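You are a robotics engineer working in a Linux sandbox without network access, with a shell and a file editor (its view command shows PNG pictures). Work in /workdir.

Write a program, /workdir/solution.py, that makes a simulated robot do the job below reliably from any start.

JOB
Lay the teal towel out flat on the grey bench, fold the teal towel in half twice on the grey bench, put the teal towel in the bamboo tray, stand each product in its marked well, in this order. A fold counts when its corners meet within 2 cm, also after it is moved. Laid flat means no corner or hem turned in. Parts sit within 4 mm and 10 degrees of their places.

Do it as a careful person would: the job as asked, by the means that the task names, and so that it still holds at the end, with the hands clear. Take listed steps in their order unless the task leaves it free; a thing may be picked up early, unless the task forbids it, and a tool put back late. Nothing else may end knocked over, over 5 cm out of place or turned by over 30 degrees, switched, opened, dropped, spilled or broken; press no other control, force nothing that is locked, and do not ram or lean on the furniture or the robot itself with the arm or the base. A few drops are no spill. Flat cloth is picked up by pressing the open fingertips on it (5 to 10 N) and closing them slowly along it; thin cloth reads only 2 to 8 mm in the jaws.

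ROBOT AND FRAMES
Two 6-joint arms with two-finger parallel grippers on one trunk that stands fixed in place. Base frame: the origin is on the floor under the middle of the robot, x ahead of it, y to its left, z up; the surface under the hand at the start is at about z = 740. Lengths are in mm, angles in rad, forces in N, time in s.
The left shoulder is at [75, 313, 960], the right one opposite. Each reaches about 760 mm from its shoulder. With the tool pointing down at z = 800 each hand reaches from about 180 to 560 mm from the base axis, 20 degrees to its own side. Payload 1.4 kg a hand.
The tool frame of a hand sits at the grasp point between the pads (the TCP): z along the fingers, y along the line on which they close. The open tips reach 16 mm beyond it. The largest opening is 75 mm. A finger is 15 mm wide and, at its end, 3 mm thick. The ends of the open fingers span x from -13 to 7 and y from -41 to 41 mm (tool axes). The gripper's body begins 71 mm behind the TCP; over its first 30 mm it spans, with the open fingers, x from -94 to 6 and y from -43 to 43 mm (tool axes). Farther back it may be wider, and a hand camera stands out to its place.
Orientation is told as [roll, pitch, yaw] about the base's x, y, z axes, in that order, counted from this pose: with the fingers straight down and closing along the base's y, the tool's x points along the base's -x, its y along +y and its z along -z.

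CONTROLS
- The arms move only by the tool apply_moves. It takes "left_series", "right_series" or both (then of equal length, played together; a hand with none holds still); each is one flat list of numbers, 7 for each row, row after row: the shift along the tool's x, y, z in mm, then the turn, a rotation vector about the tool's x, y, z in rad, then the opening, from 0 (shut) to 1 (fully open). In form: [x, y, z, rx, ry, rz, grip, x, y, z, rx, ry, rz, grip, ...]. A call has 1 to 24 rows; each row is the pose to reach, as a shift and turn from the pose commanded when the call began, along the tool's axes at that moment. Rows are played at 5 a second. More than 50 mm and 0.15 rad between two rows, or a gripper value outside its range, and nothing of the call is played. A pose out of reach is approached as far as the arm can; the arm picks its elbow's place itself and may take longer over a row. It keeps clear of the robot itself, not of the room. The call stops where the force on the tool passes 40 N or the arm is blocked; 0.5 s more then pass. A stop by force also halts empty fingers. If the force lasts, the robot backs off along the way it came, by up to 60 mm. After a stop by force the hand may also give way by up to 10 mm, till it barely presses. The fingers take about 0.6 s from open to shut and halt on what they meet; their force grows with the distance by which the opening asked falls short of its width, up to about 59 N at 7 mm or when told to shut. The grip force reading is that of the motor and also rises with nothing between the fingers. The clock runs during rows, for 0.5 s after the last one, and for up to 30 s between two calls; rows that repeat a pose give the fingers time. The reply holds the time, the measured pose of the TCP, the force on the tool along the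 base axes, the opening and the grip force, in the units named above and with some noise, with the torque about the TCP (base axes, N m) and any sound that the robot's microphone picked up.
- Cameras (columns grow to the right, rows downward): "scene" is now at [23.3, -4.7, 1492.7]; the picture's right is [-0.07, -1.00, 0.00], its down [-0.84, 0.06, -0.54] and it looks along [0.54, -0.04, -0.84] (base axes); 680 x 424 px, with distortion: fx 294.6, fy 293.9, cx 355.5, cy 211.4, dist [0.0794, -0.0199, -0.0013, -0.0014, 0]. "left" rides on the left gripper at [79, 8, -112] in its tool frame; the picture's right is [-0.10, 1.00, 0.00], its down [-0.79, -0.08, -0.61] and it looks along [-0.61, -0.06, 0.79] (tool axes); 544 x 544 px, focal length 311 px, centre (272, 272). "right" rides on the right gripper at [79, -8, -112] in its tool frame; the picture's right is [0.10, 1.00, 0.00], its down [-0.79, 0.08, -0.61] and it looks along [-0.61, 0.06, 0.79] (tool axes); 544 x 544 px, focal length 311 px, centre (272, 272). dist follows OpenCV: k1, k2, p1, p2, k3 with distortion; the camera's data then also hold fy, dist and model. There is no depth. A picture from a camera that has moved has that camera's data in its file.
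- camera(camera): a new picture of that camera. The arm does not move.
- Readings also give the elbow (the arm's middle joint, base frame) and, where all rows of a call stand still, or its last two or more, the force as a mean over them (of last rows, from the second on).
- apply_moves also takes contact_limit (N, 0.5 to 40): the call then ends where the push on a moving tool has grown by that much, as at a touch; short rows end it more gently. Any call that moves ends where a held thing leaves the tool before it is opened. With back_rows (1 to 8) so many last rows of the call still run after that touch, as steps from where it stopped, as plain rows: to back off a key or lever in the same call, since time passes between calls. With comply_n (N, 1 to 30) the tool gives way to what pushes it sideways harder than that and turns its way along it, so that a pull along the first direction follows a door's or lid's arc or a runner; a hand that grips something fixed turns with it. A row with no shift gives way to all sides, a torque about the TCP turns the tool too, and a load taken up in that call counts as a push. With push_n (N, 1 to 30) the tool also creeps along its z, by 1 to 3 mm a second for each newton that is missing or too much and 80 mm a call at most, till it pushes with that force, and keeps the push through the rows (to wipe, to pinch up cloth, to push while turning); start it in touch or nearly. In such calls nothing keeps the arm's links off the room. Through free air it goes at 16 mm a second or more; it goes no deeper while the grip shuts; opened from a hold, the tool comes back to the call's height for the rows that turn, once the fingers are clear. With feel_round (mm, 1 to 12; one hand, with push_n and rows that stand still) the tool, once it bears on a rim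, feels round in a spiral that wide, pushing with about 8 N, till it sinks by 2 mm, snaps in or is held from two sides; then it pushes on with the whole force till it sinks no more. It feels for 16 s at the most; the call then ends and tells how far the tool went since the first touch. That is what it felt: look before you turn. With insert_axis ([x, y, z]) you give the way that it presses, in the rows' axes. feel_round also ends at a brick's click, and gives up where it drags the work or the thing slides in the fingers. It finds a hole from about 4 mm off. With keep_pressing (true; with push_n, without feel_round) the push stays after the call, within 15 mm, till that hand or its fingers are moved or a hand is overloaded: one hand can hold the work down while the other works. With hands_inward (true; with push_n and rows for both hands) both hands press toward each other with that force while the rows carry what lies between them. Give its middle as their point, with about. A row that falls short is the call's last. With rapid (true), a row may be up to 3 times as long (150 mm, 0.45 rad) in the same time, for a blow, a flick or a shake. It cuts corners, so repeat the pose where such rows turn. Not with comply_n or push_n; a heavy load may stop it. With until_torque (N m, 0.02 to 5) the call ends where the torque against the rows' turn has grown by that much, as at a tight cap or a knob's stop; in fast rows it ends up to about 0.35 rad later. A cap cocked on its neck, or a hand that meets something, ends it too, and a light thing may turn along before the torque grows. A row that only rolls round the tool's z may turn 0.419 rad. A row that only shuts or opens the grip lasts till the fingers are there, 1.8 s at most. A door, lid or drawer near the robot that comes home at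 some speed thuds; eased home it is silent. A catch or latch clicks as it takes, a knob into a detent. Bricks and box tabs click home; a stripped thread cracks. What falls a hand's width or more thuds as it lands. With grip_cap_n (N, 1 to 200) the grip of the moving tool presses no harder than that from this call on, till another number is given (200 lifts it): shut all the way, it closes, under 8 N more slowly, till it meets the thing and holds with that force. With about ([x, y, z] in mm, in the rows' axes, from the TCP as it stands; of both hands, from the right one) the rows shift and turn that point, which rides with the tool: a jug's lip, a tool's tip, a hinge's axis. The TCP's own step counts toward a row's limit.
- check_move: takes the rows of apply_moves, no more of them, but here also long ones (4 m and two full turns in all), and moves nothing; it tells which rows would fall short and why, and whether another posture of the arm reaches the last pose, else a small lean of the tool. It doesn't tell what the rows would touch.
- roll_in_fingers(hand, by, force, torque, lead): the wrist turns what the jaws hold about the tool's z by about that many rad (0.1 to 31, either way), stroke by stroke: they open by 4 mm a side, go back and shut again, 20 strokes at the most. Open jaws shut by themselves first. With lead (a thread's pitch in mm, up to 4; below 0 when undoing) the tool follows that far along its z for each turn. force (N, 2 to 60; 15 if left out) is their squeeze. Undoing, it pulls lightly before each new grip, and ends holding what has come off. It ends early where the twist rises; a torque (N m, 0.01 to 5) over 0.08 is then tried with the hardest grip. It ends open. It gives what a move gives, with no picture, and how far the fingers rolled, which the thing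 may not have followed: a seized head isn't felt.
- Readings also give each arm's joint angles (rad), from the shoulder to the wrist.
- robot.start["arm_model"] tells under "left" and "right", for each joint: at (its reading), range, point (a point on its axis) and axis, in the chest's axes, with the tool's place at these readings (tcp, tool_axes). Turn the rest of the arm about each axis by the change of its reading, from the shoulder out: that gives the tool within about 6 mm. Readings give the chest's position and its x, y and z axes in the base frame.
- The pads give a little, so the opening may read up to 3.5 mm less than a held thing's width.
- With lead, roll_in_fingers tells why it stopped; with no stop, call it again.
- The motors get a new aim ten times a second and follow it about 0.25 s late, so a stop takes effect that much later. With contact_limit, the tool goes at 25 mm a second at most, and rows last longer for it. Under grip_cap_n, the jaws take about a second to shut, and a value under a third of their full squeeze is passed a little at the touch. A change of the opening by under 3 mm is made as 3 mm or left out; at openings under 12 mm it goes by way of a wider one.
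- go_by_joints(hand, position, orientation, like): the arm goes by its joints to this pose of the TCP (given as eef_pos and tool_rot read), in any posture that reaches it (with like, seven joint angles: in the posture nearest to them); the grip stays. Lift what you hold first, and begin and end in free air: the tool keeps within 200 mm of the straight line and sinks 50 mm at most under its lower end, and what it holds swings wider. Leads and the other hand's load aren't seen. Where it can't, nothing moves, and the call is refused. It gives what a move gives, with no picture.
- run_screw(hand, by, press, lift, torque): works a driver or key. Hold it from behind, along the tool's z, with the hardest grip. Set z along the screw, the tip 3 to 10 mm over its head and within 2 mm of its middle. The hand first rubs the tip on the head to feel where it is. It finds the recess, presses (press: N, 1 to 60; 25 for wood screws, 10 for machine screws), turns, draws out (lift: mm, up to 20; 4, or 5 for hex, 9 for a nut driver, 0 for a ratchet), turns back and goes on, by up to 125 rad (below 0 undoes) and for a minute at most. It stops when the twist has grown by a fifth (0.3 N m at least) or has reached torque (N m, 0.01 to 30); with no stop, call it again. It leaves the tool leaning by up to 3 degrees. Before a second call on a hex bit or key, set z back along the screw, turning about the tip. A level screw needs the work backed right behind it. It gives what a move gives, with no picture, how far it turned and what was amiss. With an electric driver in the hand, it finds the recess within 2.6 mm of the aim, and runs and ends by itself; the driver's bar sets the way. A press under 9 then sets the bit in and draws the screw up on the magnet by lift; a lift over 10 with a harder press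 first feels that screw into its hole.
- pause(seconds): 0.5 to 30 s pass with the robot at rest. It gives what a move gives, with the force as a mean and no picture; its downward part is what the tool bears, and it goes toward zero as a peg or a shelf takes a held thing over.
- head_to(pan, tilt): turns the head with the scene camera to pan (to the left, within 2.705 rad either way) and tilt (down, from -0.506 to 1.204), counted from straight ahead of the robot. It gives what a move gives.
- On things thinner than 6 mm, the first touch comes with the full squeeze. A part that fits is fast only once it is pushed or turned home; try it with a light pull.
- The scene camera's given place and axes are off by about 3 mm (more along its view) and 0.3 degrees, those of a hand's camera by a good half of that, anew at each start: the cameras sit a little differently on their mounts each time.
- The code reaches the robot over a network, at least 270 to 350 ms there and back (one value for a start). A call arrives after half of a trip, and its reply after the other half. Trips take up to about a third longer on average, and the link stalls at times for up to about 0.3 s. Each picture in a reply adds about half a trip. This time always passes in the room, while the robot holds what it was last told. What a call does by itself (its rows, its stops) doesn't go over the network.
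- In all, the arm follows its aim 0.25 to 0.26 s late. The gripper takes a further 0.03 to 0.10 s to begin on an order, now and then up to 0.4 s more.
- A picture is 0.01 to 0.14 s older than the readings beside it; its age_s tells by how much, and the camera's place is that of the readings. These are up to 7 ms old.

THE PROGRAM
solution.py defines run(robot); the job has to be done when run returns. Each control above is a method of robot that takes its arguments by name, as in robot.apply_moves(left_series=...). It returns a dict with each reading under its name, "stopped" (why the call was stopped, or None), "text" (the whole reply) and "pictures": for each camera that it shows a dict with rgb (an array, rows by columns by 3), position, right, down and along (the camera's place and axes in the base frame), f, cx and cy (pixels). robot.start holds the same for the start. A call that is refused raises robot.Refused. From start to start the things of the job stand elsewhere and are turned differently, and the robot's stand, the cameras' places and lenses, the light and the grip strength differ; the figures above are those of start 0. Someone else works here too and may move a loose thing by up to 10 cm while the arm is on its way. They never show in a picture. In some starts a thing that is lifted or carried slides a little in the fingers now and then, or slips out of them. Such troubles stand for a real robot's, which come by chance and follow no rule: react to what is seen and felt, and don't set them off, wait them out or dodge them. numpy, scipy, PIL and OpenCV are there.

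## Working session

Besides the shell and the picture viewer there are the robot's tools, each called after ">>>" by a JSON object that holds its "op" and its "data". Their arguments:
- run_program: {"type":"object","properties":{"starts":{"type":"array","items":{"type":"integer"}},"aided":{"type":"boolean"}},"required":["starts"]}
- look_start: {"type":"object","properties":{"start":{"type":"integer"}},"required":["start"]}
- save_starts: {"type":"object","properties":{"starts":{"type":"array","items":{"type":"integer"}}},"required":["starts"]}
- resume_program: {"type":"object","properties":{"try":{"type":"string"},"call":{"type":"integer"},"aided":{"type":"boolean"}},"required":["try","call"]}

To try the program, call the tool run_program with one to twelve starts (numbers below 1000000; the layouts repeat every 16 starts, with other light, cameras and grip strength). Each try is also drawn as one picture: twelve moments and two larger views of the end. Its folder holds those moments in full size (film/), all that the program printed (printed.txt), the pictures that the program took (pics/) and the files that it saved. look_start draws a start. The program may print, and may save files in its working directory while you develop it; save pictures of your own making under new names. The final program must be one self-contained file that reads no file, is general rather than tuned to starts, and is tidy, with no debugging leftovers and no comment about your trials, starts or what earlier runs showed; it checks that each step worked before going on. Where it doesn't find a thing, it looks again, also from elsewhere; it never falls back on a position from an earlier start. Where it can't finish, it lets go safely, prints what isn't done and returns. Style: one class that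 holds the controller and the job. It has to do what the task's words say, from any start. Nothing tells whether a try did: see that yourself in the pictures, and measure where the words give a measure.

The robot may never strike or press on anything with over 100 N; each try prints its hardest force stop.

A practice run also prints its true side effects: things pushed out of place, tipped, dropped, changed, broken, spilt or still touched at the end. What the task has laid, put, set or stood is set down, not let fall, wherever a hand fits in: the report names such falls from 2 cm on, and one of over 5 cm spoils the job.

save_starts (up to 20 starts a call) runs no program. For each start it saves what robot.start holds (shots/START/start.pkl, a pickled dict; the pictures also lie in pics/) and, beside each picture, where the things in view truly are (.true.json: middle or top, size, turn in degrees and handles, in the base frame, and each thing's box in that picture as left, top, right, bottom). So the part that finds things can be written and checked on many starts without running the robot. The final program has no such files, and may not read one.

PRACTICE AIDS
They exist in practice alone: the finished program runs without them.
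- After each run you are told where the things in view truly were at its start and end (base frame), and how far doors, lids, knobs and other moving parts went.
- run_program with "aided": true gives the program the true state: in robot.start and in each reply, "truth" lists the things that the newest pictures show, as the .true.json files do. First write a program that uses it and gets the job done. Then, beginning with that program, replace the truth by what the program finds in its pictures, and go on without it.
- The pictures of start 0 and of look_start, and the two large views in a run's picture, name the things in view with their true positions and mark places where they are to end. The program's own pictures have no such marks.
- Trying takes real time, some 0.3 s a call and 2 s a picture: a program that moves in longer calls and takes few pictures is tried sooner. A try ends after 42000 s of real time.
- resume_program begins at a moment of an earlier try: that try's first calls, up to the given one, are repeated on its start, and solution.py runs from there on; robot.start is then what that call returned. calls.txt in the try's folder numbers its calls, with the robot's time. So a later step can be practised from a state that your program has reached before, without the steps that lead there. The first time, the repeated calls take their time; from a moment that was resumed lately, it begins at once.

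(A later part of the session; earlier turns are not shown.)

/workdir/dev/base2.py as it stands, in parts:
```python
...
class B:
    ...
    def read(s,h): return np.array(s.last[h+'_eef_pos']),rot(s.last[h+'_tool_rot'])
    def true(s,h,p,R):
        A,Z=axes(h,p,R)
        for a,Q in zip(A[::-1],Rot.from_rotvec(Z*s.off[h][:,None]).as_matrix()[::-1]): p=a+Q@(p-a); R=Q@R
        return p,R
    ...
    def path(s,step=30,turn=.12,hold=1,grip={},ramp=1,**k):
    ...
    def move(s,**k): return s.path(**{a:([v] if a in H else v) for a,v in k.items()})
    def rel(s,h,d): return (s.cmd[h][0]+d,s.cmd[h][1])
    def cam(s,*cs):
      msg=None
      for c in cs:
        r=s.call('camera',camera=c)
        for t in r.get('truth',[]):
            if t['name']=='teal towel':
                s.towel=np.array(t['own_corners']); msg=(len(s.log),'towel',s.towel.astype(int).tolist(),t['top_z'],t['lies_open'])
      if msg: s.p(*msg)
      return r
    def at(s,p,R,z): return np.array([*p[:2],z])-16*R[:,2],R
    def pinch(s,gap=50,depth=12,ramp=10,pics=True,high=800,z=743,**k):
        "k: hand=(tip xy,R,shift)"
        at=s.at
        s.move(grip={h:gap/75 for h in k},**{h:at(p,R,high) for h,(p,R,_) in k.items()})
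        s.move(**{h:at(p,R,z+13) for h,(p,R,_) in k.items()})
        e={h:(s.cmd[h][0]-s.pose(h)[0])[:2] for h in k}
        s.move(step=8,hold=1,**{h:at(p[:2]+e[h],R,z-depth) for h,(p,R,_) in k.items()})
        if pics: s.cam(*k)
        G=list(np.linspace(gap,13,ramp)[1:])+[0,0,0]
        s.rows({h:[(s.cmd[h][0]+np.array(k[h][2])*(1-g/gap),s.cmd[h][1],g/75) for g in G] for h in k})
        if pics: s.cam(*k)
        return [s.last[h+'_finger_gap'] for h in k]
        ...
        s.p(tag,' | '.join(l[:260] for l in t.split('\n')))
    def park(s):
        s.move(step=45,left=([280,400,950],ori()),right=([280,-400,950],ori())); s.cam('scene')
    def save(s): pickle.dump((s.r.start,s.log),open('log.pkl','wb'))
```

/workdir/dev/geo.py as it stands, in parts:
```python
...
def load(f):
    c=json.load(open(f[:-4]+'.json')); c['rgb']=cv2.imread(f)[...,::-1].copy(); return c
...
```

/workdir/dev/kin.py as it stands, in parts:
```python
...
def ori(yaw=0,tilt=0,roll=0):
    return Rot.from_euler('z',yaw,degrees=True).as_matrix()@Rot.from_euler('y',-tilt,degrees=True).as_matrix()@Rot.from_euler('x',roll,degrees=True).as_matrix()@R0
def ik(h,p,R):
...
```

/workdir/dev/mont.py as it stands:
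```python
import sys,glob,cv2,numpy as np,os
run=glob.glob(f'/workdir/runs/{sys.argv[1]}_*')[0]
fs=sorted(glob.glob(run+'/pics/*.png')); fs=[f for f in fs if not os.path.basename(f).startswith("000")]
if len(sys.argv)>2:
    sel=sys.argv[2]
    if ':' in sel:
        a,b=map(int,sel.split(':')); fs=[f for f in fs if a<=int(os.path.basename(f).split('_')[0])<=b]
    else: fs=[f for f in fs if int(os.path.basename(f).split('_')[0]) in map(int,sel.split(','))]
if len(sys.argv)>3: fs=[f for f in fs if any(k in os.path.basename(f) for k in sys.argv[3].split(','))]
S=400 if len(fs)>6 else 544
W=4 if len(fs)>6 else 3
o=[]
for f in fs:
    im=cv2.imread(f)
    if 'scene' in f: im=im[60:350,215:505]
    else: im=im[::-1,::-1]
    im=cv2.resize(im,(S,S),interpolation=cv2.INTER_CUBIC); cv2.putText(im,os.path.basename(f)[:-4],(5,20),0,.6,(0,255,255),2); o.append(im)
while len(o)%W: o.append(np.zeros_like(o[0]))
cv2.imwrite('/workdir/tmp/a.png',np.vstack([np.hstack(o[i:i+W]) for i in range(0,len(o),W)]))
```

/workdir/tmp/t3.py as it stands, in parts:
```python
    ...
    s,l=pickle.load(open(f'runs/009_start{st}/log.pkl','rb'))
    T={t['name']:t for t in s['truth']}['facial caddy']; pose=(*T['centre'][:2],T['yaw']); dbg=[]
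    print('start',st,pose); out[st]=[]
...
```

```bash
cd /workdir; cut -c1-520 runs/016_start0/out.txt
```

```text
1 3.1 left at [328.2 202.  900. ] err [-1.8  2.   0. ] [0.2 0.2 0.1] F [-0.3, 0.2, 0.1] gap 74.9
1 3.1 right at [ 330.3 -251.2  900.4] err [ 0.3 -1.2  0.4] [-0.5 -0.2 -0.1] F [0.6, 1.4, 1.3] gap 74.9
th 0 lean 15 left hand would fall short: row 3 (row 3: the arm would meet the other arm; short by 158.0 mm and 0.0 rad; another posture of the arm reaches the last pose)
th 0 lean 25 every row is in reach
th 0 lean 35 every row is in reach
th 45 lean 15 every row is in reach
th 45 lean 25 right hand would fall short: row 1, 3 (row 1: joint 6 at its end (1 is at the shoulder); short by 4.0 mm and 0.035 rad; no clear posture reaches the last pose from here; it does with the tool turned by [0.175, -0.175, -0.105] rad about the base axes)
th 45 lean 35 right hand would fall short: row 1, 2, 3 (row 1: joint 6 at its end (1 is at the shoulder); short by 15.0 mm and 0.14 rad; no clear posture reaches the last pose from here; it does with the tool turned by [0.157, -0.157, -0.157] rad about the base axes)
th -45 lean 15 left hand would fall short: row 3 (row 3: joint 4 at its end (1 is at the shoulder); short by 13.0 mm and 0.017 rad; no clear posture reaches the last pose from here; it does with the tool turned by [0.192, -0.192, 0.0] rad about the base axes)
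th -45 lean 25 left hand would fall short: row 3 (row 3: joint 4 at its end (1 is at the shoulder); short by 34.0 mm and 0.0 rad; no clear posture reaches the last pose from here; it does with the tool turned by [0.017, -0.244, 0.07] rad about the base axes)
th -45 lean 35 left hand would fall short: row 1, 3 (row 1: joint 4 at its end (1 is at the shoulder); short by 8.0 mm and 0.052 rad; no clear posture reaches the last pose from here; it does with the tool turned by [0.017, -0.244, 0.105] rad about the base axes)
th 60 lean 15 right hand would fall short: row 1, 2, 3 (row 1: joint 6 at its end (1 is at the shoulder); short by 19.0 mm and 0.175 rad; no clear posture reaches the last pose from here; it does with the tool turned by [0.07, -0.244, -0.052] rad about the base axes)
th 60 lean 25 right hand would fall short: row 1, 2, 3 (row 1: joint 6 at its end (1 is at the shoulder); short by 29.0 mm and 0.244 rad; no clear posture reaches the last pose from here; it does with the tool turned by [0.105, -0.489, -0.157] rad about the base axes)
th 60 lean 35 left hand would fall short: row 2, 3 (row 2: the arm would meet the robot's body; short by 85.0 mm and 0.0 rad; another posture of the arm reaches the last pose) | right hand would fall short: row 1, 2, 3 (row 1: joint 4, 6 at its end (1 is at the shoulder); short by 43.0 mm and 0.349 rad; no clear posture reaches the last pose from here; it does with the tool turned by [0.07, -0.471, -0.209] rad about the base axes)
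th -60 lean 15 left hand would fall short: row 1, 3 (row 1: joint 4 at its end (1 is at the shoulder); short by 11.0 mm and 0.07 rad; no clear posture reaches the last pose from here; it does with the tool turned by [-0.07, -0.244, 0.052] rad about the base axes) | right hand would fall short: row 3 (row 3: the arm would meet the other arm; short by 11.0 mm and 0.0 rad; another posture of the arm reaches the last pose)
th -60 lean 25 left hand would fall short: row 1, 2, 3 (row 1: joint 4 at its end (1 is at the shoulder); short by 36.0 mm and 0.262 rad; no clear posture reaches the last pose from here; it does with the tool turned by [-0.052, -0.244, 0.07] rad about the base axes)
th -60 lean 35 left hand would fall short: row 1, 2, 3 (row 1: joint 4 at its end (1 is at the shoulder); short by 57.0 mm and 0.419 rad; no clear posture reaches the last pose from here; it does with the tool turned by [-0.07, -0.471, 0.209] rad about the base axes) | right hand would fall short: row 2, 3 (row 2: the arm would meet the robot's body; short by 86.0 mm and 0.0 rad; another posture of the arm reaches the last pose)
near left 30 0 left hand would fall short: row 2, 3 (row 2: the arm would meet the robot's body; short by 104.0 mm and 0.0 rad; another posture of the arm reaches the last pose) | right hand would fall short: row 3 (row 3: the arm would meet the other arm; short by 81.0 mm and 0.0 rad; no clear posture reaches the last pose from here; it does with the tool turned by [0.262, 0.0, 0.0] rad about the base axes)
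near left 30 -15 left hand would fall short: row 2, 3 (row 2: the arm would meet the robot's body; short by 104.0 mm and 0.0 rad; another posture of the arm reaches the last pose) | right hand would fall short: row 1, 2, 3 (row 1: joint 4 at its end (1 is at the shoulder); short by 10.0 mm and 0.035 rad; no clear posture reaches the last pose from here; it does with the tool turned by [0.367, -0.367, -0.087] rad about the base axes)
near left 40 -10 left hand would fall short: row 2, 3 (row 2: the arm would meet the robot's body; short by 167.0 mm and 0.017 rad; another posture of the arm reaches the last pose) | right hand would fall short: row 2, 3 (row 2: joint 4 at its end (1 is at the shoulder); short by 21.0 mm and 0.0 rad; no clear posture reaches the last pose from here; it does with the tool turned by [0.175, -0.192, -0.035] rad about the base axes)
near right 30 0 left hand would fall short: row 2, 3 (row 2: the arm can't take that pose from this posture; short by 51.0 mm and 0.0 rad; no clear posture reaches the last pose from here; it does with the tool turned by [-0.524, 0.0, 0.0] rad about the base axes) | right hand would fall short: row 2, 3 (row 2: the arm would meet the robot's body; short by 105.0 mm and 0.0 rad; another posture of the arm reaches the last pose)
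near right 30 -15 left hand would fall short: row 1, 2, 3 (row 1: joint 4 at its end (1 is at the shoulder); short by 48.0 mm and 0.192 rad; no clear posture reaches the last pose from here; it does with the tool turned by [-0.349, -0.367, 0.087] rad about the base axes) | right hand would fall short: row 2, 3 (row 2: the arm would meet the robot's body; short by 105.0 mm and 0.0 rad; another posture of the arm reaches the last pose)
near right 40 -10 left hand would fall short: row 1, 2, 3 (row 1: joint 4 at its end (1 is at the shoulder); short by 24.0 mm and 0.087 rad; no clear posture reaches the last pose from here; it does with the tool turned by [-0.367, -0.367, 0.07] rad about the base axes) | right hand would fall short: row 2, 3 (row 2: the arm would meet the robot's body; short by 168.0 mm and 0.017 rad; another posture of the arm reaches the last pose)
```

```bash
cd /workdir; cat > dev/lay.py <<'EOF'
import json,glob,numpy as np
def things(s):
    f=glob.glob(f'/workdir/shots/{s}/pics/*scene*.true.json')[0]
    T={}
    for f in glob.glob(f'/workdir/shots/{s}/pics/*.true.json'):
        for t in json.load(open(f))['things']: T[t['name']]=t
    return T
def poly(t):
    a=np.radians(t['yaw']); R=np.array([[np.cos(a),-np.sin(a)],[np.sin(a),np.cos(a)]])
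    return np.array([[1,1],[-1,1],[-1,-1],[1,-1]])*np.array(t['size'][:2])/2@R.T+t['centre'][:2]
EOF
cat > tmp/t5.py <<'EOF'
import sys; sys.path.insert(0,'dev')
from lay import *; import cv2
ims=[]
for s in range(16):
    T=things(s); out=[]
    pts={}
    im=np.full((330,450,3),255,'u1'); P=lambda p:np.int32(np.c_[(450-np.array(p)[:,1])*.4,(850-np.array(p)[:,0])*.4+20])
    for n in('facial caddy','goods board','bamboo tray'):
        if n not in T: continue
        p=poly(T[n]); pts[n]=np.vstack([np.linspace(p[i],p[(i+1)%4],50) for i in range(4)]); cv2.polylines(im,[P(p)],True,(0,100,200),1)
    for n,t in T.items():
        if n.startswith('small'): cv2.circle(im,tuple(P([t['centre']])[0]),int(t['size'][0]*.2),(200,0,200),1)
    cv2.polylines(im,[P(T['teal towel']['own_corners'])],True,(150,150,0),1)
    for x0 in(195,250):
        L=np.vstack([pts[n] for n in pts if n!='bamboo tray']); Rr=pts['bamboo tray']
        l=L[(L[:,0]>x0)&(L[:,0]<x0+315),1].min(); r=Rr[(Rr[:,0]>x0)&(Rr[:,0]<x0+315),1].max(); out.append((int(l),int(r),int(l-r),int((l+r)/2)))
    y=(l+r)/2; cv2.polylines(im,[P([[250,y-157],[250,y+157],[565,y+157],[565,y-157]])],True,(0,180,0),1)
    cv2.line(im,*map(tuple,P([[175,-600],[175,500]])),(0,0,0)); [cv2.circle(im,tuple(P([[60,y]])[0]),5,(0,0,0)) for y in(300,-300)]
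    cv2.putText(im,str(s),(5,20),0,.6,(0,0,0),1); ims.append(im)
    print(s,out)
cv2.imwrite('tmp/a.png',np.vstack([np.hstack(ims[i:i+4]) for i in range(0,16,4)]))
EOF
python3 tmp/t5.py
```

```text
0 [(158, -257, 415, -49), (158, -257, 415, -49)]
1 [(147, -215, 362, -34), (147, -215, 362, -34)]
2 [(131, -206, 337, -37), (131, -206, 337, -37)]Traceback (most recent call last):
  File "/workdir/tmp/t5.py", line 15, in <module>
    L=np.vstack([pts[n] for n in pts if n!='bamboo tray']); Rr=pts['bamboo tray']
                                                               ~~~^^^^^^^^^^^^^^^
KeyError: 'bamboo tray'
```

View /workdir/tmp/a.png

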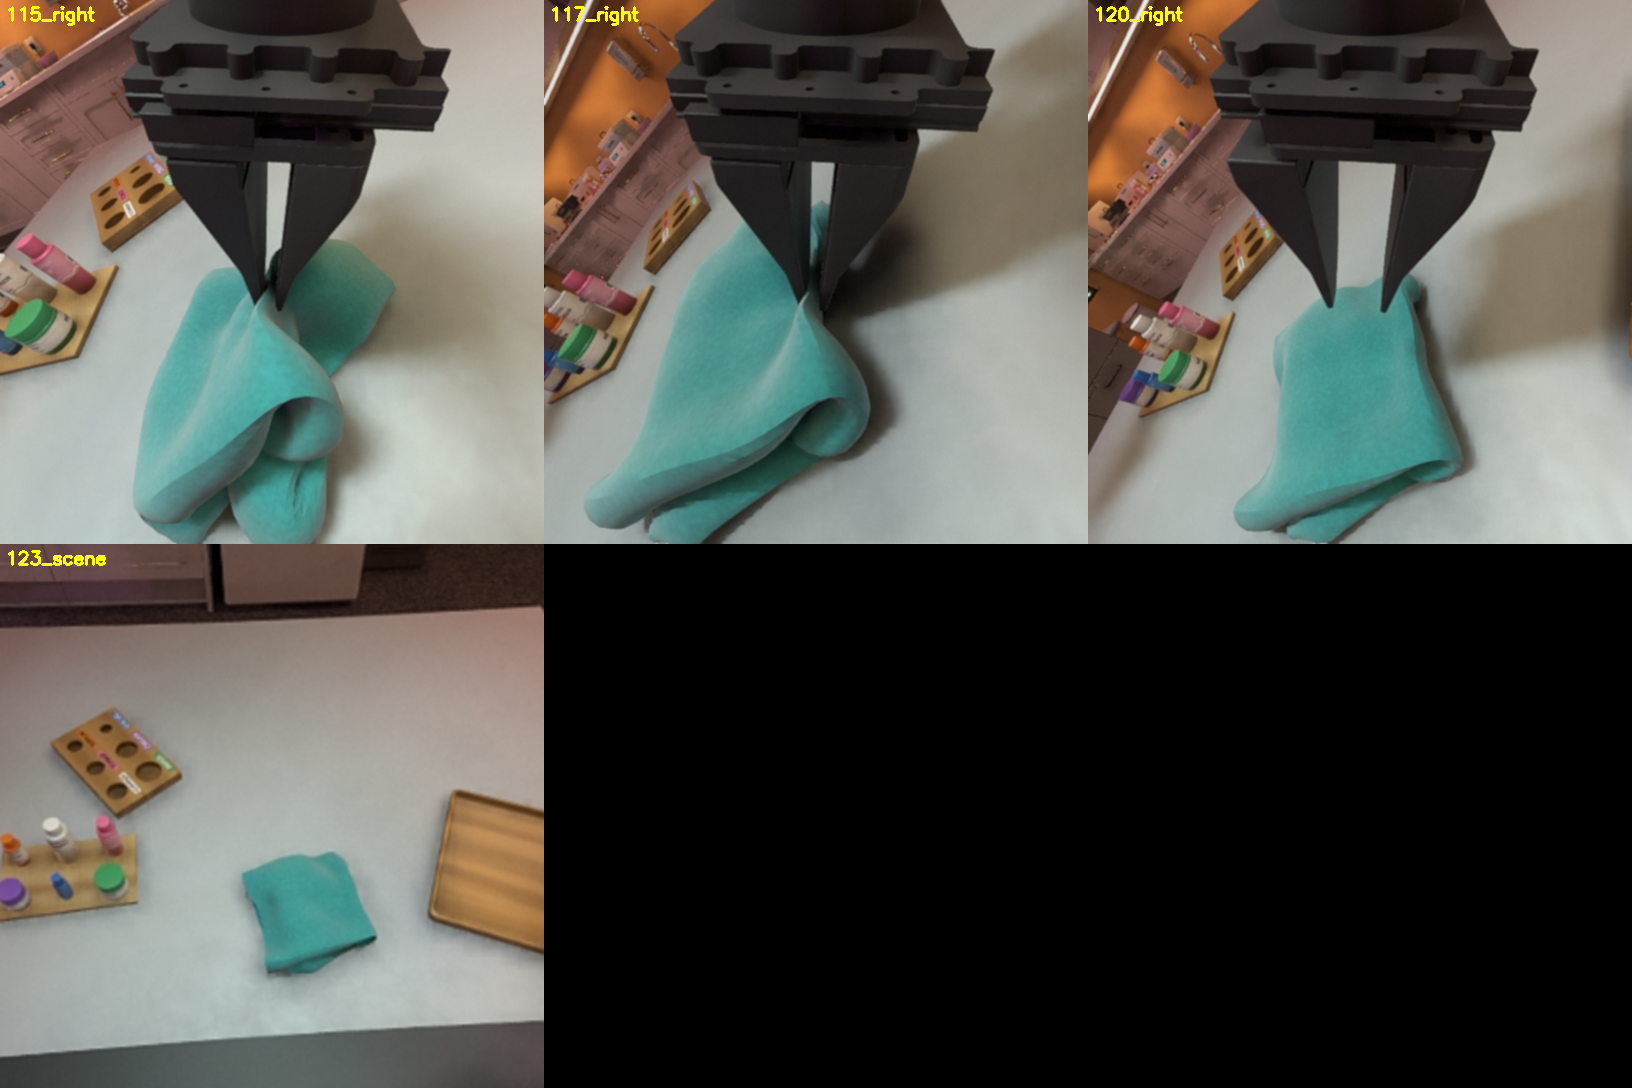

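```bash
cd /workdir; sed -i "s/^    return T$/    if 'facial tray' in T: t=T['facial tray']; T['bamboo tray']=dict(centre=t['top'],size=[240,240],yaw=t['yaw'])\n    return T/" dev/lay.py; sed -i "s/    pts={}/    pts={}\n    if 'bamboo tray' not in T: T['bamboo tray']=dict(centre=[400,-500],size=[240,240],yaw=0); print('no tray')/" tmp/t5.py; python3 tmp/t5.py
```

```text
0 [(158, -257, 415, -49), (158, -257, 415, -49)]
1 [(147, -215, 362, -34), (147, -215, 362, -34)]
2 [(131, -206, 337, -37), (131, -206, 337, -37)]
3 [(166, -268, 434, -51), (60, -268, 328, -103)]
4 [(116, -290, 406, -86), (116, -290, 406, -86)]
5 [(111, -298, 410, -93), (111, -298, 410, -93)]
6 [(136, -230, 367, -46), (123, -230, 353, -53)]
7 [(109, -287, 396, -88), (109, -287, 396, -88)]
8 [(148, -245, 393, -48), (148, -245, 393, -48)]
9 [(102, -291, 394, -94), (47, -291, 339, -122)]
10 [(136, -300, 436, -82), (136, -300, 436, -82)]
11 [(132, -218, 351, -43), (70, -218, 289, -74)]
12 [(88, -256, 344, -83), (88, -256, 344, -83)]
13 [(237, -107, 344, 64), (237, -107, 344, 64)]
14 [(166, -317, 483, -75), (165, -310, 476, -72)]
15 [(145, -294, 440, -74), (145, -294, 440, -74)]
```

View /workdir/tmp/a.png

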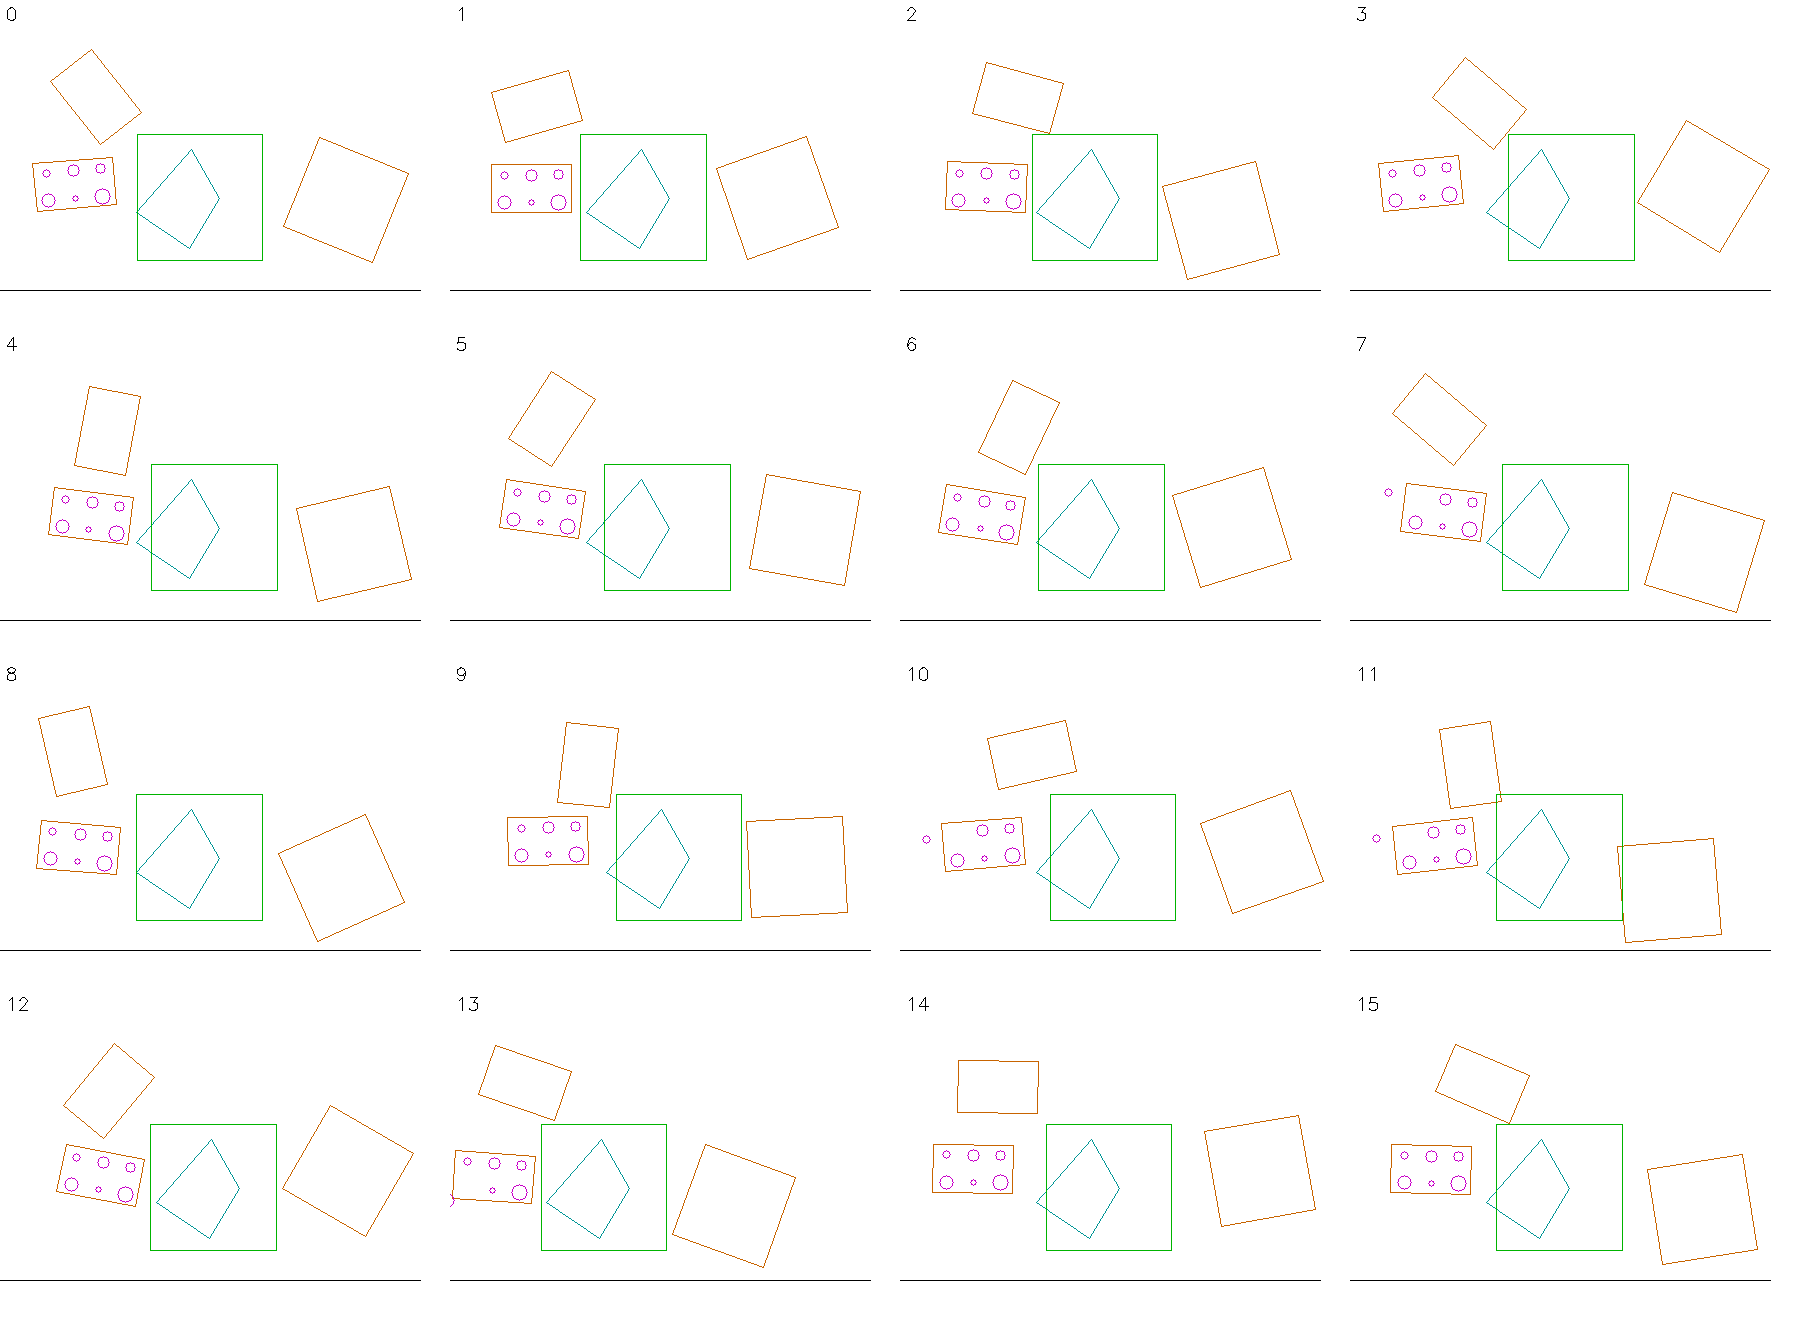

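```bash
cd /workdir; cat > tmp/t6.py <<'EOF'
import sys; sys.path.insert(0,'dev')
from kin import *; import itertools
def u(a): return np.array([np.cos(np.radians(a)),np.sin(np.radians(a)),0])
def lean(R,d,a): return Rot.from_rotvec(np.radians(a)*u(d-90)).as_matrix()@R
SG={'left':1,'right':-1}
PTS=np.array([[92,0,-115,20],[-44,0,-166,50],[0,30,-85,25],[0,-30,-85,25],[-80,30,-85,25],[-80,-30,-85,25],[-44,0,-120,45]])
def margin(h,tip,R):
    p=tip-16*R[:,2]; q=ik(h,p,R)
    if q is None: return -50,'reach'
    Q=PTS[:,:3]@R.T+p
    c=np.maximum(Q[:,0]-155,Q[:,2]-865)-PTS[:,3]
    m=dict(pitch=88-abs(np.degrees(q[3])),side=88-abs(np.degrees(q[4])),roll=118-abs(np.degrees(q[5])),elbow=np.degrees(q[2]-.24)-15,body=c.min()/2,table=(Q[:,2]-PTS[:,3]-745).min()/2)
    k=min(m,key=m.get); return m[k],k
if __name__=='__main__':
 for th in(-75,-65,-55,55,65,75):
  for sd in(1,-1):
    out=[]
    for Cx in (375,395):
      o=[]
      for Cy in(-65,0,35):
        C=np.array([Cx,Cy,0]); d=u(90+th); n=th+(0 if sd>0 else 180) # n: direction towards the loose ends
        worst=(99,)
        for h in SG:
            for off,z,ls in((90,925,range(-45,46,15)),(0,815,range(-30,46,15)),(-80,752,range(0,46,15))):
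                best=max((*margin(h,C+d*145*SG[h]+u(n)*off+[0,0,z],lean(lean(ori(-90*SG[h]+th),90+th+(180 if h=='left' else 0),l2),n,l)),h[0],z,l,l2) for l in ls for l2 in(-10,0,10))
                worst=min(worst,best)
        o.append('%3.0f %s %s%d'%worst[:4])
      out.append(', '.join(o))
    print(th,'loose->',n,' || '.join(out))
EOF
python3 tmp/t6.py
```

```text
-75 loose-> -75  -9 roll l752, -18 roll l752, -22 roll l752 || -10 roll l752, -19 roll l752, -23 roll l752
-75 loose-> 105 -50 reach l752, -15 roll l925, -13 roll l925 || -50 reach l752, -50 reach l752, -15 roll l925
-65 loose-> -65   1 roll l752,  -7 roll l752, -12 roll l752 ||   0 roll l752,  -8 roll l752, -13 roll l752
-65 loose-> 115 -50 reach l752,  -5 roll l925,  -9 roll l925 || -50 reach l752, -50 reach l752, -10 roll l925
-55 loose-> -55   6 body r752,   3 roll l752,  -1 roll l752 ||   6 body r752,   2 roll l752,  -3 roll l752
-55 loose-> 125 -50 reach l752,   4 pitch l925,   1 roll l925 || -50 reach l752, -50 reach l752,   0 roll l925
55 loose-> 55  -6 roll r752,   3 roll r752,   6 body l752 ||  -7 roll r752,   2 roll r752,   6 body l752
55 loose-> 235  -3 roll r925,   4 pitch r925, -50 reach r752 ||  -4 roll r925, -50 reach r752, -50 reach r752
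65 loose-> 65 -16 roll r752,  -7 roll r752,  -2 roll r752 || -17 roll r752,  -8 roll r752,  -3 roll r752
65 loose-> 245  -7 roll r925,  -5 roll r925, -50 reach r752 ||  -8 roll r925, -50 reach r752, -50 reach r752
75 loose-> 75 -26 roll r752, -18 roll r752, -13 roll r752 || -27 roll r752, -19 roll r752, -14 roll r752
75 loose-> 255 -17 roll r925, -15 roll r925, -50 reach r752 || -18 roll r925, -50 reach r752, -50 reach r752
```

```bash
cd /workdir; python3 - <<'EOF'
s=open('dev/base2.py').read()
s=s.replace("G=list(np.linspace(gap,13,ramp)[1:])+[0,0,0]","G=list(np.linspace(gap,13,ramp)[1:])+[0,0]")
s=s.replace("[(s.cmd[h][0]+np.array(k[h][2])*(1-g/gap),s.cmd[h][1],g/75) for g in G]","[(s.cmd[h][0]+np.array(k[h][2])*(1-g/gap)+[0,0,-.6*(i%2)],s.cmd[h][1],g/75) for i,g in enumerate(G)]")
s=s.replace("    def park(s):",'''    def bar(s,C,half,th,z,inward=0,toward=0,l=0,twist=0):
        d=u(90+th)
        return {h:s.at(np.array([*C[:2],0])+d*half*SG[h],lean(lean(ori(-90*SG[h]+th+(twist if h=='left' else 0)),th-90*SG[h],inward),toward,l),z) for h in H}
    def bars(s,*w,**k): return s.path(**k,**{h:[a[h] for a in w] for h in H})
    def park(s):''')
open('dev/base2.py','w').write(s)
EOF
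cat > dev/e6.py <<'EOF'
def run(robot):
    b=B(robot); b.cam('scene'); c=b.towel
    P={'left':(c[2]+c[3])/2+[0,-14,0],'right':(c[1]+c[0])/2+[0,-2,0]}
    R={h:ori(-90*SG[h]) for h in H}
    b.move(**{h:b.at(P[h],R[h],880) for h in H})
    b.pinch(gap=42,**{h:(P[h],R[h],np.zeros(3)) for h in H})
    C=(P['left']+P['right'])/2; w=np.linalg.norm(P['left']-P['right'])/2; th=-60; n=th; D=np.array([385,-50,0])
    top=D+u(n)*95
    b.bars(b.bar(C,w,0,830),b.bar(C,w,0,925),*[b.bar(C+(top-C)*f,w,th*f,925,0,n,35*f) for f in(.25,.5,.75,1)],step=15)
    b.cam('scene')
    b.bars(b.bar(D+u(n)*55,w,th,880,0,n,30),b.bar(D+u(n)*-5,w,th,810,0,n,25,4),b.bar(D+u(n)*-55,w,th,765,0,n,20,8),b.bar(D+u(n)*-78,w,th,755,0,n,20,10),step=12)
    b.cam('left','right')
    b.move(grip={h:.3 for h in H},hold=0)
    b.move(**{h:b.rel(h,[0,0,80]) for h in H})
    b.park(); b.save()
EOF
cat dev/base2.py dev/e6.py > solution.py
```

```text
(no output)
```

>>> {"op": "resume_program", "data": {"try": "011_start0", "call": 47, "aided": true}}

```text
start 0: the program ran to its end; ended at 128 s after 20 calls; force stops 0; side effects: none; picture: runs/017_start0/film.png
truly, at the start (base frame, mm): teal towel middle [404.0, 1.0, 758.0], its own corners [[280.0, -23.0, 743.0], [403.0, -98.0, 743.0], [526.0, -28.0, 743.0], [370.0, 110.0, 743.0]], 35% lying open; grey bench top [600.0, -55.0, 740.0], turned -90.0 degrees; facial tray top [399.0, -414.0, 745.0], turned -112.0 degrees; facial caddy middle [657.0, 210.0, 750.0], turned 38.0 degrees; small cleanser bottle middle [473.0, 266.0, 792.0], turned -85.0 degrees; small toner bottle middle [478.0, 198.0, 788.0], turned -85.0 degrees; small serum bottle middle [467.0, 334.0, 781.0], turned -85.0 degrees; small mask jar middle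 [410.0, 193.0, 769.0], turned -85.0 degrees; small cream jar middle [399.0, 328.0, 768.0], turned -85.0 degrees; small eye gel vial middle [405.0, 261.0, 776.0], turned -85.0 degrees; goods board middle [439.0, 263.0, 744.0], turned -85.0 degrees; bamboo tray middle [399.0, -414.0, 751.0], turned -112.0 degrees
truly, at the end (base frame, mm): teal towel middle [437.0, -41.0, 752.0], its own corners [[258.0, -65.0, 747.0], [499.0, -199.0, 743.0], [593.0, 24.0, 752.0], [542.0, 46.0, 743.0]], 55% lying open; grey bench top [600.0, -55.0, 740.0], turned -90.0 degrees; facial tray top [399.0, -414.0, 745.0], turned -112.0 degrees; facial caddy middle [657.0, 210.0, 750.0], turned 38.0 degrees; small cleanser bottle middle [473.0, 266.0, 792.0], turned -85.0 degrees; small toner bottle middle [478.0, 198.0, 788.0], turned -85.0 degrees; small serum bottle middle [467.0, 334.0, 781.0], turned -85.0 degrees; small mask jar middle [410.0, 193.0, 769.0], turned -85.0 degrees; small cream jar middle [399.0, 328.0, 768.0], turned -85.0 degrees; small eye gel vial middle [405.0, 261.0, 776.0], turned -85.0 degrees; bamboo tray middle [399.0, -414.0, 751.0], turned -112.0 degrees; goods board middle [439.0, 263.0, 744.0], turned -85.0 degrees
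```

```bash
cd /workdir; cat runs/017_start0/out.txt; python3 dev/mont.py 017; tail -2 runs/017_start0/calls.txt
```

```text
1 towel [[202, -189, 748], [511, -205, 743], [512, 110, 743], [199, 115, 743]] 748.0 0.99
2 89.7 left at [357.8  97.9 901. ] err [ 2.3 -0.6  5. ] [-0.9  0.   0.3] F [-6.3, 5.0, -1.1] gap 0.0
2 89.7 right at [ 354.4 -199.4  903.2] err [-2.1 -0.4  7.2] [ 0.7  0.3 -0.2] F [-2.9, -3.5, 1.7] gap 0.0
3 91.4 left at [356.   98.1 823.4] err [ 0.5 -0.4  7.4] [-0.9  0.1  0.2] F [-1.0, 0.5, 0.2] gap 42.3
3 91.4 right at [ 355.8 -196.5  825.5] err [-0.7  2.5  9.5] [ 0.8 -0.   0. ] F [-0.8, -0.5, 1.0] gap 41.6
4 92.8 left at [356.6  98.1 778.9] err [ 1.1 -0.4  6.9] [-0.9  0.   0.2] F [0.5, -0.3, 1.4] gap 42.3
4 92.8 right at [ 355.6 -195.5  779.9] err [-0.9  3.5  7.9] [0.7 0.1 0.1] F [0.1, 0.6, 0.6] gap 41.6
5 94.8 left at [356.2  97.6 760.5] err [ 1.8 -1.3 13.5] [-0.9  0.   0.1] F [-2.3, 1.6, 5.2] gap 42.3
5 94.8 right at [ 356.3 -196.6  760.8] err [-1.1  5.9 13.8] [0.7 0.2 0. ] F [-1.9, 1.0, 5.4] gap 41.6
7 towel [[202, -189, 748], [511, -205, 743], [512, 110, 743], [199, 115, 743]] 748.0 0.99
8 104.7 left at [357.2  97.3 761.1] err [ 2.8 -1.6 14.1] [-0.5 -0.1  0.2] F [-0.6, -0.8, 5.3] gap 5.2
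8 104.7 right at [ 359.8 -196.8  760.6] err [ 2.3  5.7 13.6] [ 0.8 -0.5  0.1] F [-1.7, 0.6, 6.8] gap 0.0
10 towel [[216, -204, 747], [498, -203, 743], [492, 112, 743], [217, 112, 743]] 758.0 0.92
     >> stopped in row 4 (right hand): the held thing left the tool; the commanded pose is now the measured one ['stopped in row 4 (right hand): the held thing left the tool; the commanded pose is now the measured one']
11 107.8 left at [357.2  97.2 794.6] err [-109.    55.5 -145.7] [11.9 12.9 29.9] F [-0.3, -0.2, 0.1] gap 5.2
11 107.8 right at [ 354.3 -199.3  795.4] err [  36.8   16.6 -144.9] [12.9 12.6 30. ] F [-0.4, 0.3, -0.7] gap 0.0
12 towel [[201, -193, 747], [505, -197, 743], [486, 118, 743], [228, 122, 743]] 791.0 0.93
14 117.7 left at [472.1  93.5 769.9] err [ 0.  -3.2 -0.2] [-0.  -0.  -0.6] F [1.6, -1.9, 1.8] gap 4.9
14 117.7 right at [213.8 -52.6 771.9] err [-0.6 -0.5  1.8] [ 0.2 -0.2 -0. ] F [-0.6, -7.3, 1.3] gap 0.0
16 towel [[258, -65, 747], [499, -199, 743], [592, 26, 752], [542, 46, 743]] 779.0 0.55
17 120.1 left at [470.9  94.5 769.4] err [-1.2 -2.2 -0.7] [ 0.   0.1 -0.5] F [1.9, -0.1, -0.6] gap 22.8
17 120.1 right at [213.9 -52.4 772. ] err [-0.5 -0.3  2. ] [ 0.3 -0.2 -0. ] F [-0.4, -1.3, 0.2] gap 22.0
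18 121.8 left at [470.1  95.9 845.5] err [-2.  -0.8 -4.6] [ 0.1  0.3 -0.3] F [-0.6, -0.2, -0.2] gap 22.8
18 121.8 right at [215.  -53.8 849.3] err [ 0.5 -1.8 -0.7] [-0.2  0.  -0.1] F [0.9, 1.4, -0.3] gap 22.0
19 127.0 left at [281.3 399.3 951.7] err [ 1.3 -0.7  1.7] [ 0.  -0.3 -0.4] F [-1.2, -0.5, -1.5] gap 22.8
19 127.0 right at [ 280.4 -400.   950.3] err [ 0.4 -0.   0.3] [-0.4  0.3 -0.1] F [-0.8, 1.9, -1.9] gap 22.0
20 towel [[258, -65, 747], [499, -199, 743], [593, 24, 752], [542, 46, 743]] 779.0 0.55
66 127.0 s apply_moves
67 127.4 s camera
```

View /workdir/tmp/a.png

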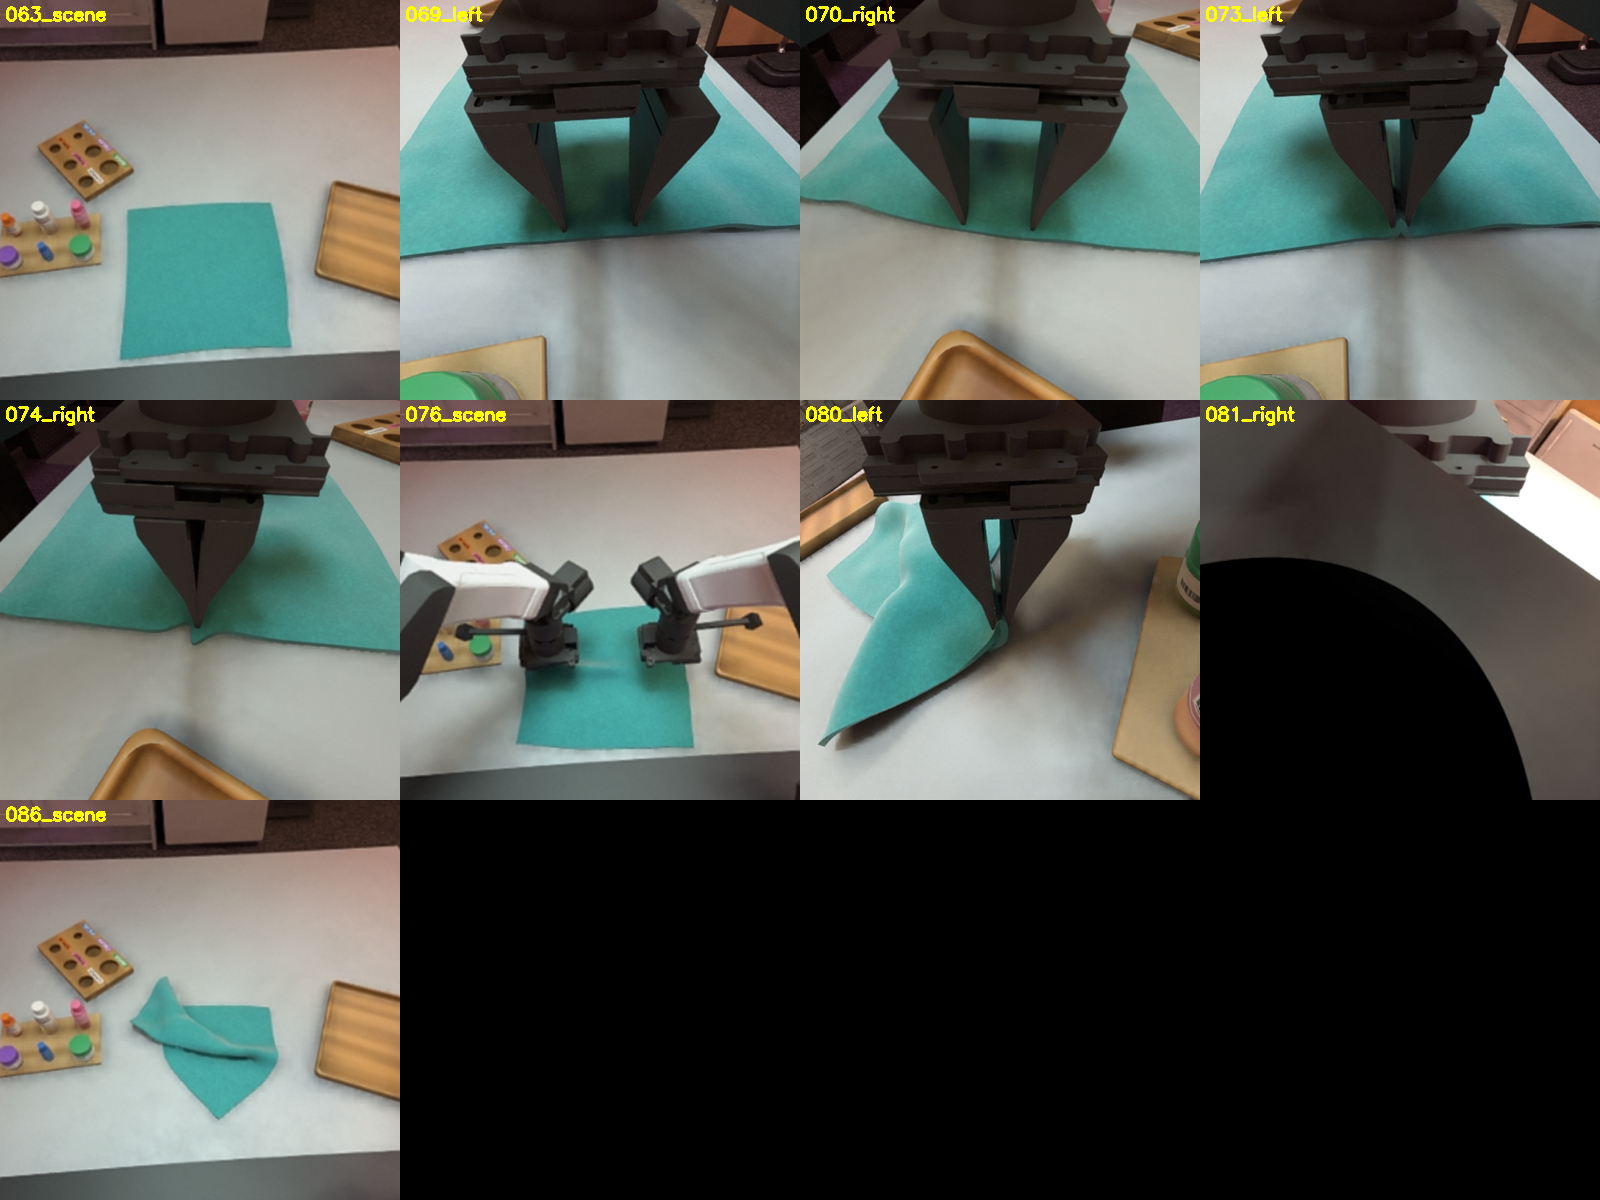

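```bash
cd /workdir; cat > tmp/t7.py <<'EOF'
import sys; sys.path.insert(0,'dev'); sys.path.insert(0,'tmp')
from t6 import *; from lay import *
def aim(h,T,yaw,tilt,roll,dist):
    b=np.array([60,300*SG[h]]); az=np.degrees(np.arctan2(T[1]-b[1],T[0]-b[0]))
    R=ori(az+yaw,tilt,roll); return np.array(T)-R@(dist*np.array([-.22,0,.975])+[79,8*SG[h],-112]),R
V={'left':[(0,35,0,340),(0,45,0,240),(35,35,15,300),(-35,35,-15,300),(-60,20,30,280),(60,20,-30,280),(0,20,0,260),(0,55,0,380)],
'right':[(0,10,0,340),(0,0,0,260),(60,0,0,300),(-50,0,0,300),(80,10,-20,300),(-40,20,20,320),(30,25,0,360),(0,-15,0,270)]}
for h in V:
  for v in V[h]:
    o=[]
    for s in range(16):
        T=things(s); n='facial caddy' if h=='left' else 'bamboo tray'
        if n not in T: continue
        p,R=aim(h,[*T[n]['centre'][:2],760],*v); m=margin(h,p+16*R[:,2],R); o.append((m[0],m[1],p.round()))
    print(h,v,[int(a[0]) for a in o],min(o,key=lambda a:a[0])[1:])
EOF
python3 tmp/t7.py
```

```text
left (0, 35, 0, 340) [54, 57, 54, 54, 55, 50, 53, 52, 54, 54, 49, 55, 55, 54, 54, 48] ('elbow', array([546., 146., 942.]))
left (0, 45, 0, 240) [58, 58, 58, 58, 58, 58, 58, 58, 58, 58, 57, 58, 58, 58, 58, 56] ('elbow', array([599., 131., 865.]))
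left (35, 35, 15, 300) [-50, -50, -50, -50, -50, -50, -50, -50, -50, -50, -50, -50, -50, -50, -50, -50] ('reach', array([602., 122., 909.]))
left (-35, 35, -15, 300) [-50, -50, -50, -50, -50, -50, -50, -50, -50, -50, -50, -50, -50, -50, -50, -50] ('reach', array([618., 301., 912.]))
left (-60, 20, 30, 280) [61, 68, 59, 61, 63, 54, 58, 56, 59, 60, 53, 64, 63, 60, 61, 51] ('elbow', array([574., 128., 893.]))
left (60, 20, -30, 280) [57, 66, 55, 56, 59, 49, 54, 51, 54, 55, 48, 60, 59, 55, 57, 47] ('elbow', array([592., 150., 901.]))
left (0, 20, 0, 260) [-50, -50, -50, -50, -50, -50, -50, -50, -50, -50, -50, -50, -50, -50, -50, -50] ('reach', array([628., 206., 900.]))
left (0, 55, 0, 380) [61, 49, 63, 58, 58, 65, 64, 65, 65, 58, 65, 55, 58, 65, 62, 65] ('body', array([420., 250., 905.]))
right (0, 10, 0, 340) [21, 21, 22, 18, 22, 20, 21, 22, 22, 21, 19, 21, 17, 22, 16, 22] ('pitch', array([ 419., -430.,  977.]))
right (0, 0, 0, 260) [19, 20, 26, 11, 22, 17, 19, 24, 24, 21, 13, 28, 9, 25, 6, 24] ('pitch', array([ 471., -450.,  902.]))
right (60, 0, 0, 300) [15, 16, 20, 10, 18, 14, 16, 19, 19, 17, 11, 21, 9, 20, 7, 19] ('pitch', array([ 453., -436.,  940.]))
right (-50, 0, 0, 300) [13, 14, 19, 7, 16, 12, 13, 18, 18, 15, 8, 20, 5, 18, 2, 17] ('pitch', array([ 460., -460.,  940.]))
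right (80, 10, -20, 300) [45, 46, 41, 45, 45, 45, 45, 44, 44, 46, 45, 38, 45, 42, 44, 44] ('pitch', array([ 253., -340.,  927.]))
right (-40, 20, 20, 320) [48, 48, 41, 50, 46, 49, 48, 44, 44, 47, 50, 37, 51, 43, 51, 45] ('pitch', array([ 241., -344.,  942.]))
right (30, 25, 0, 360) [31, 30, 25, 32, 29, 31, 31, 27, 27, 30, 32, 21, 32, 26, 32, 28] ('pitch', array([ 226., -375.,  977.]))
right (0, -15, 0, 270) [-50, -50, 2, -50, -8, -50, -50, -2, -1, -15, -50, 7, -50, 0, -50, -3] ('reach', array([ 457., -425.,  901.]))
```

```bash
cd /workdir; cat > dev/e7.py <<'EOF'
def aim(h,T,yaw,tilt,roll,dist):
    b=np.array([60,300*SG[h]]); az=np.degrees(np.arctan2(T[1]-b[1],T[0]-b[0]))
    R=ori(az+yaw,tilt,roll); return np.array(T)-R@(dist*np.array([-.22,0,.975])+[79,8*SG[h],-112]),R
V={'left':[(0,35,0,340),(0,55,0,380),(0,45,0,240),(-60,20,30,280),(-30,40,10,330),(30,40,-10,330),(60,20,-30,280)],
'right':[(0,10,0,330),(30,25,0,350),(80,10,-20,300),(60,5,0,290),(0,5,0,250),(-50,5,0,290),(-40,20,20,320)]}
def run(robot):
    b=B(robot,{h:[0]*6 for h in H})
    b.move(step=45,left=([250,480,980],ori()),right=([250,-480,980],ori()))
    r=b.cam('scene','left','right'); T={t['name']:t for q in b.log for t in q[2].get('truth',[])}
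    T={'left':[*T['facial caddy']['centre'][:2],760],'right':[*T['bamboo tray']['centre'][:2],760]}
    for i in range(7):
        b.move(step=45,turn=.14,**{h:aim(h,T[h],*V[h][i]) for h in H}); b.cam('left','right')
    for p,y,t in(((330,130,900),-45,0),((360,100,900),-90,10),((300,150,930),-10,20)):
        b.move(step=45,turn=.14,**{h:([p[0],p[1]*SG[h]-40,p[2]],ori(y*SG[h],t)) for h in H}); b.cam('left','right')
    b.move(step=45,left=([250,480,980],ori()),right=([250,-480,980],ori()))
    b.cam('scene'); b.save()
EOF
cat dev/base2.py dev/e7.py > solution.py
```

```text
(no output)
```

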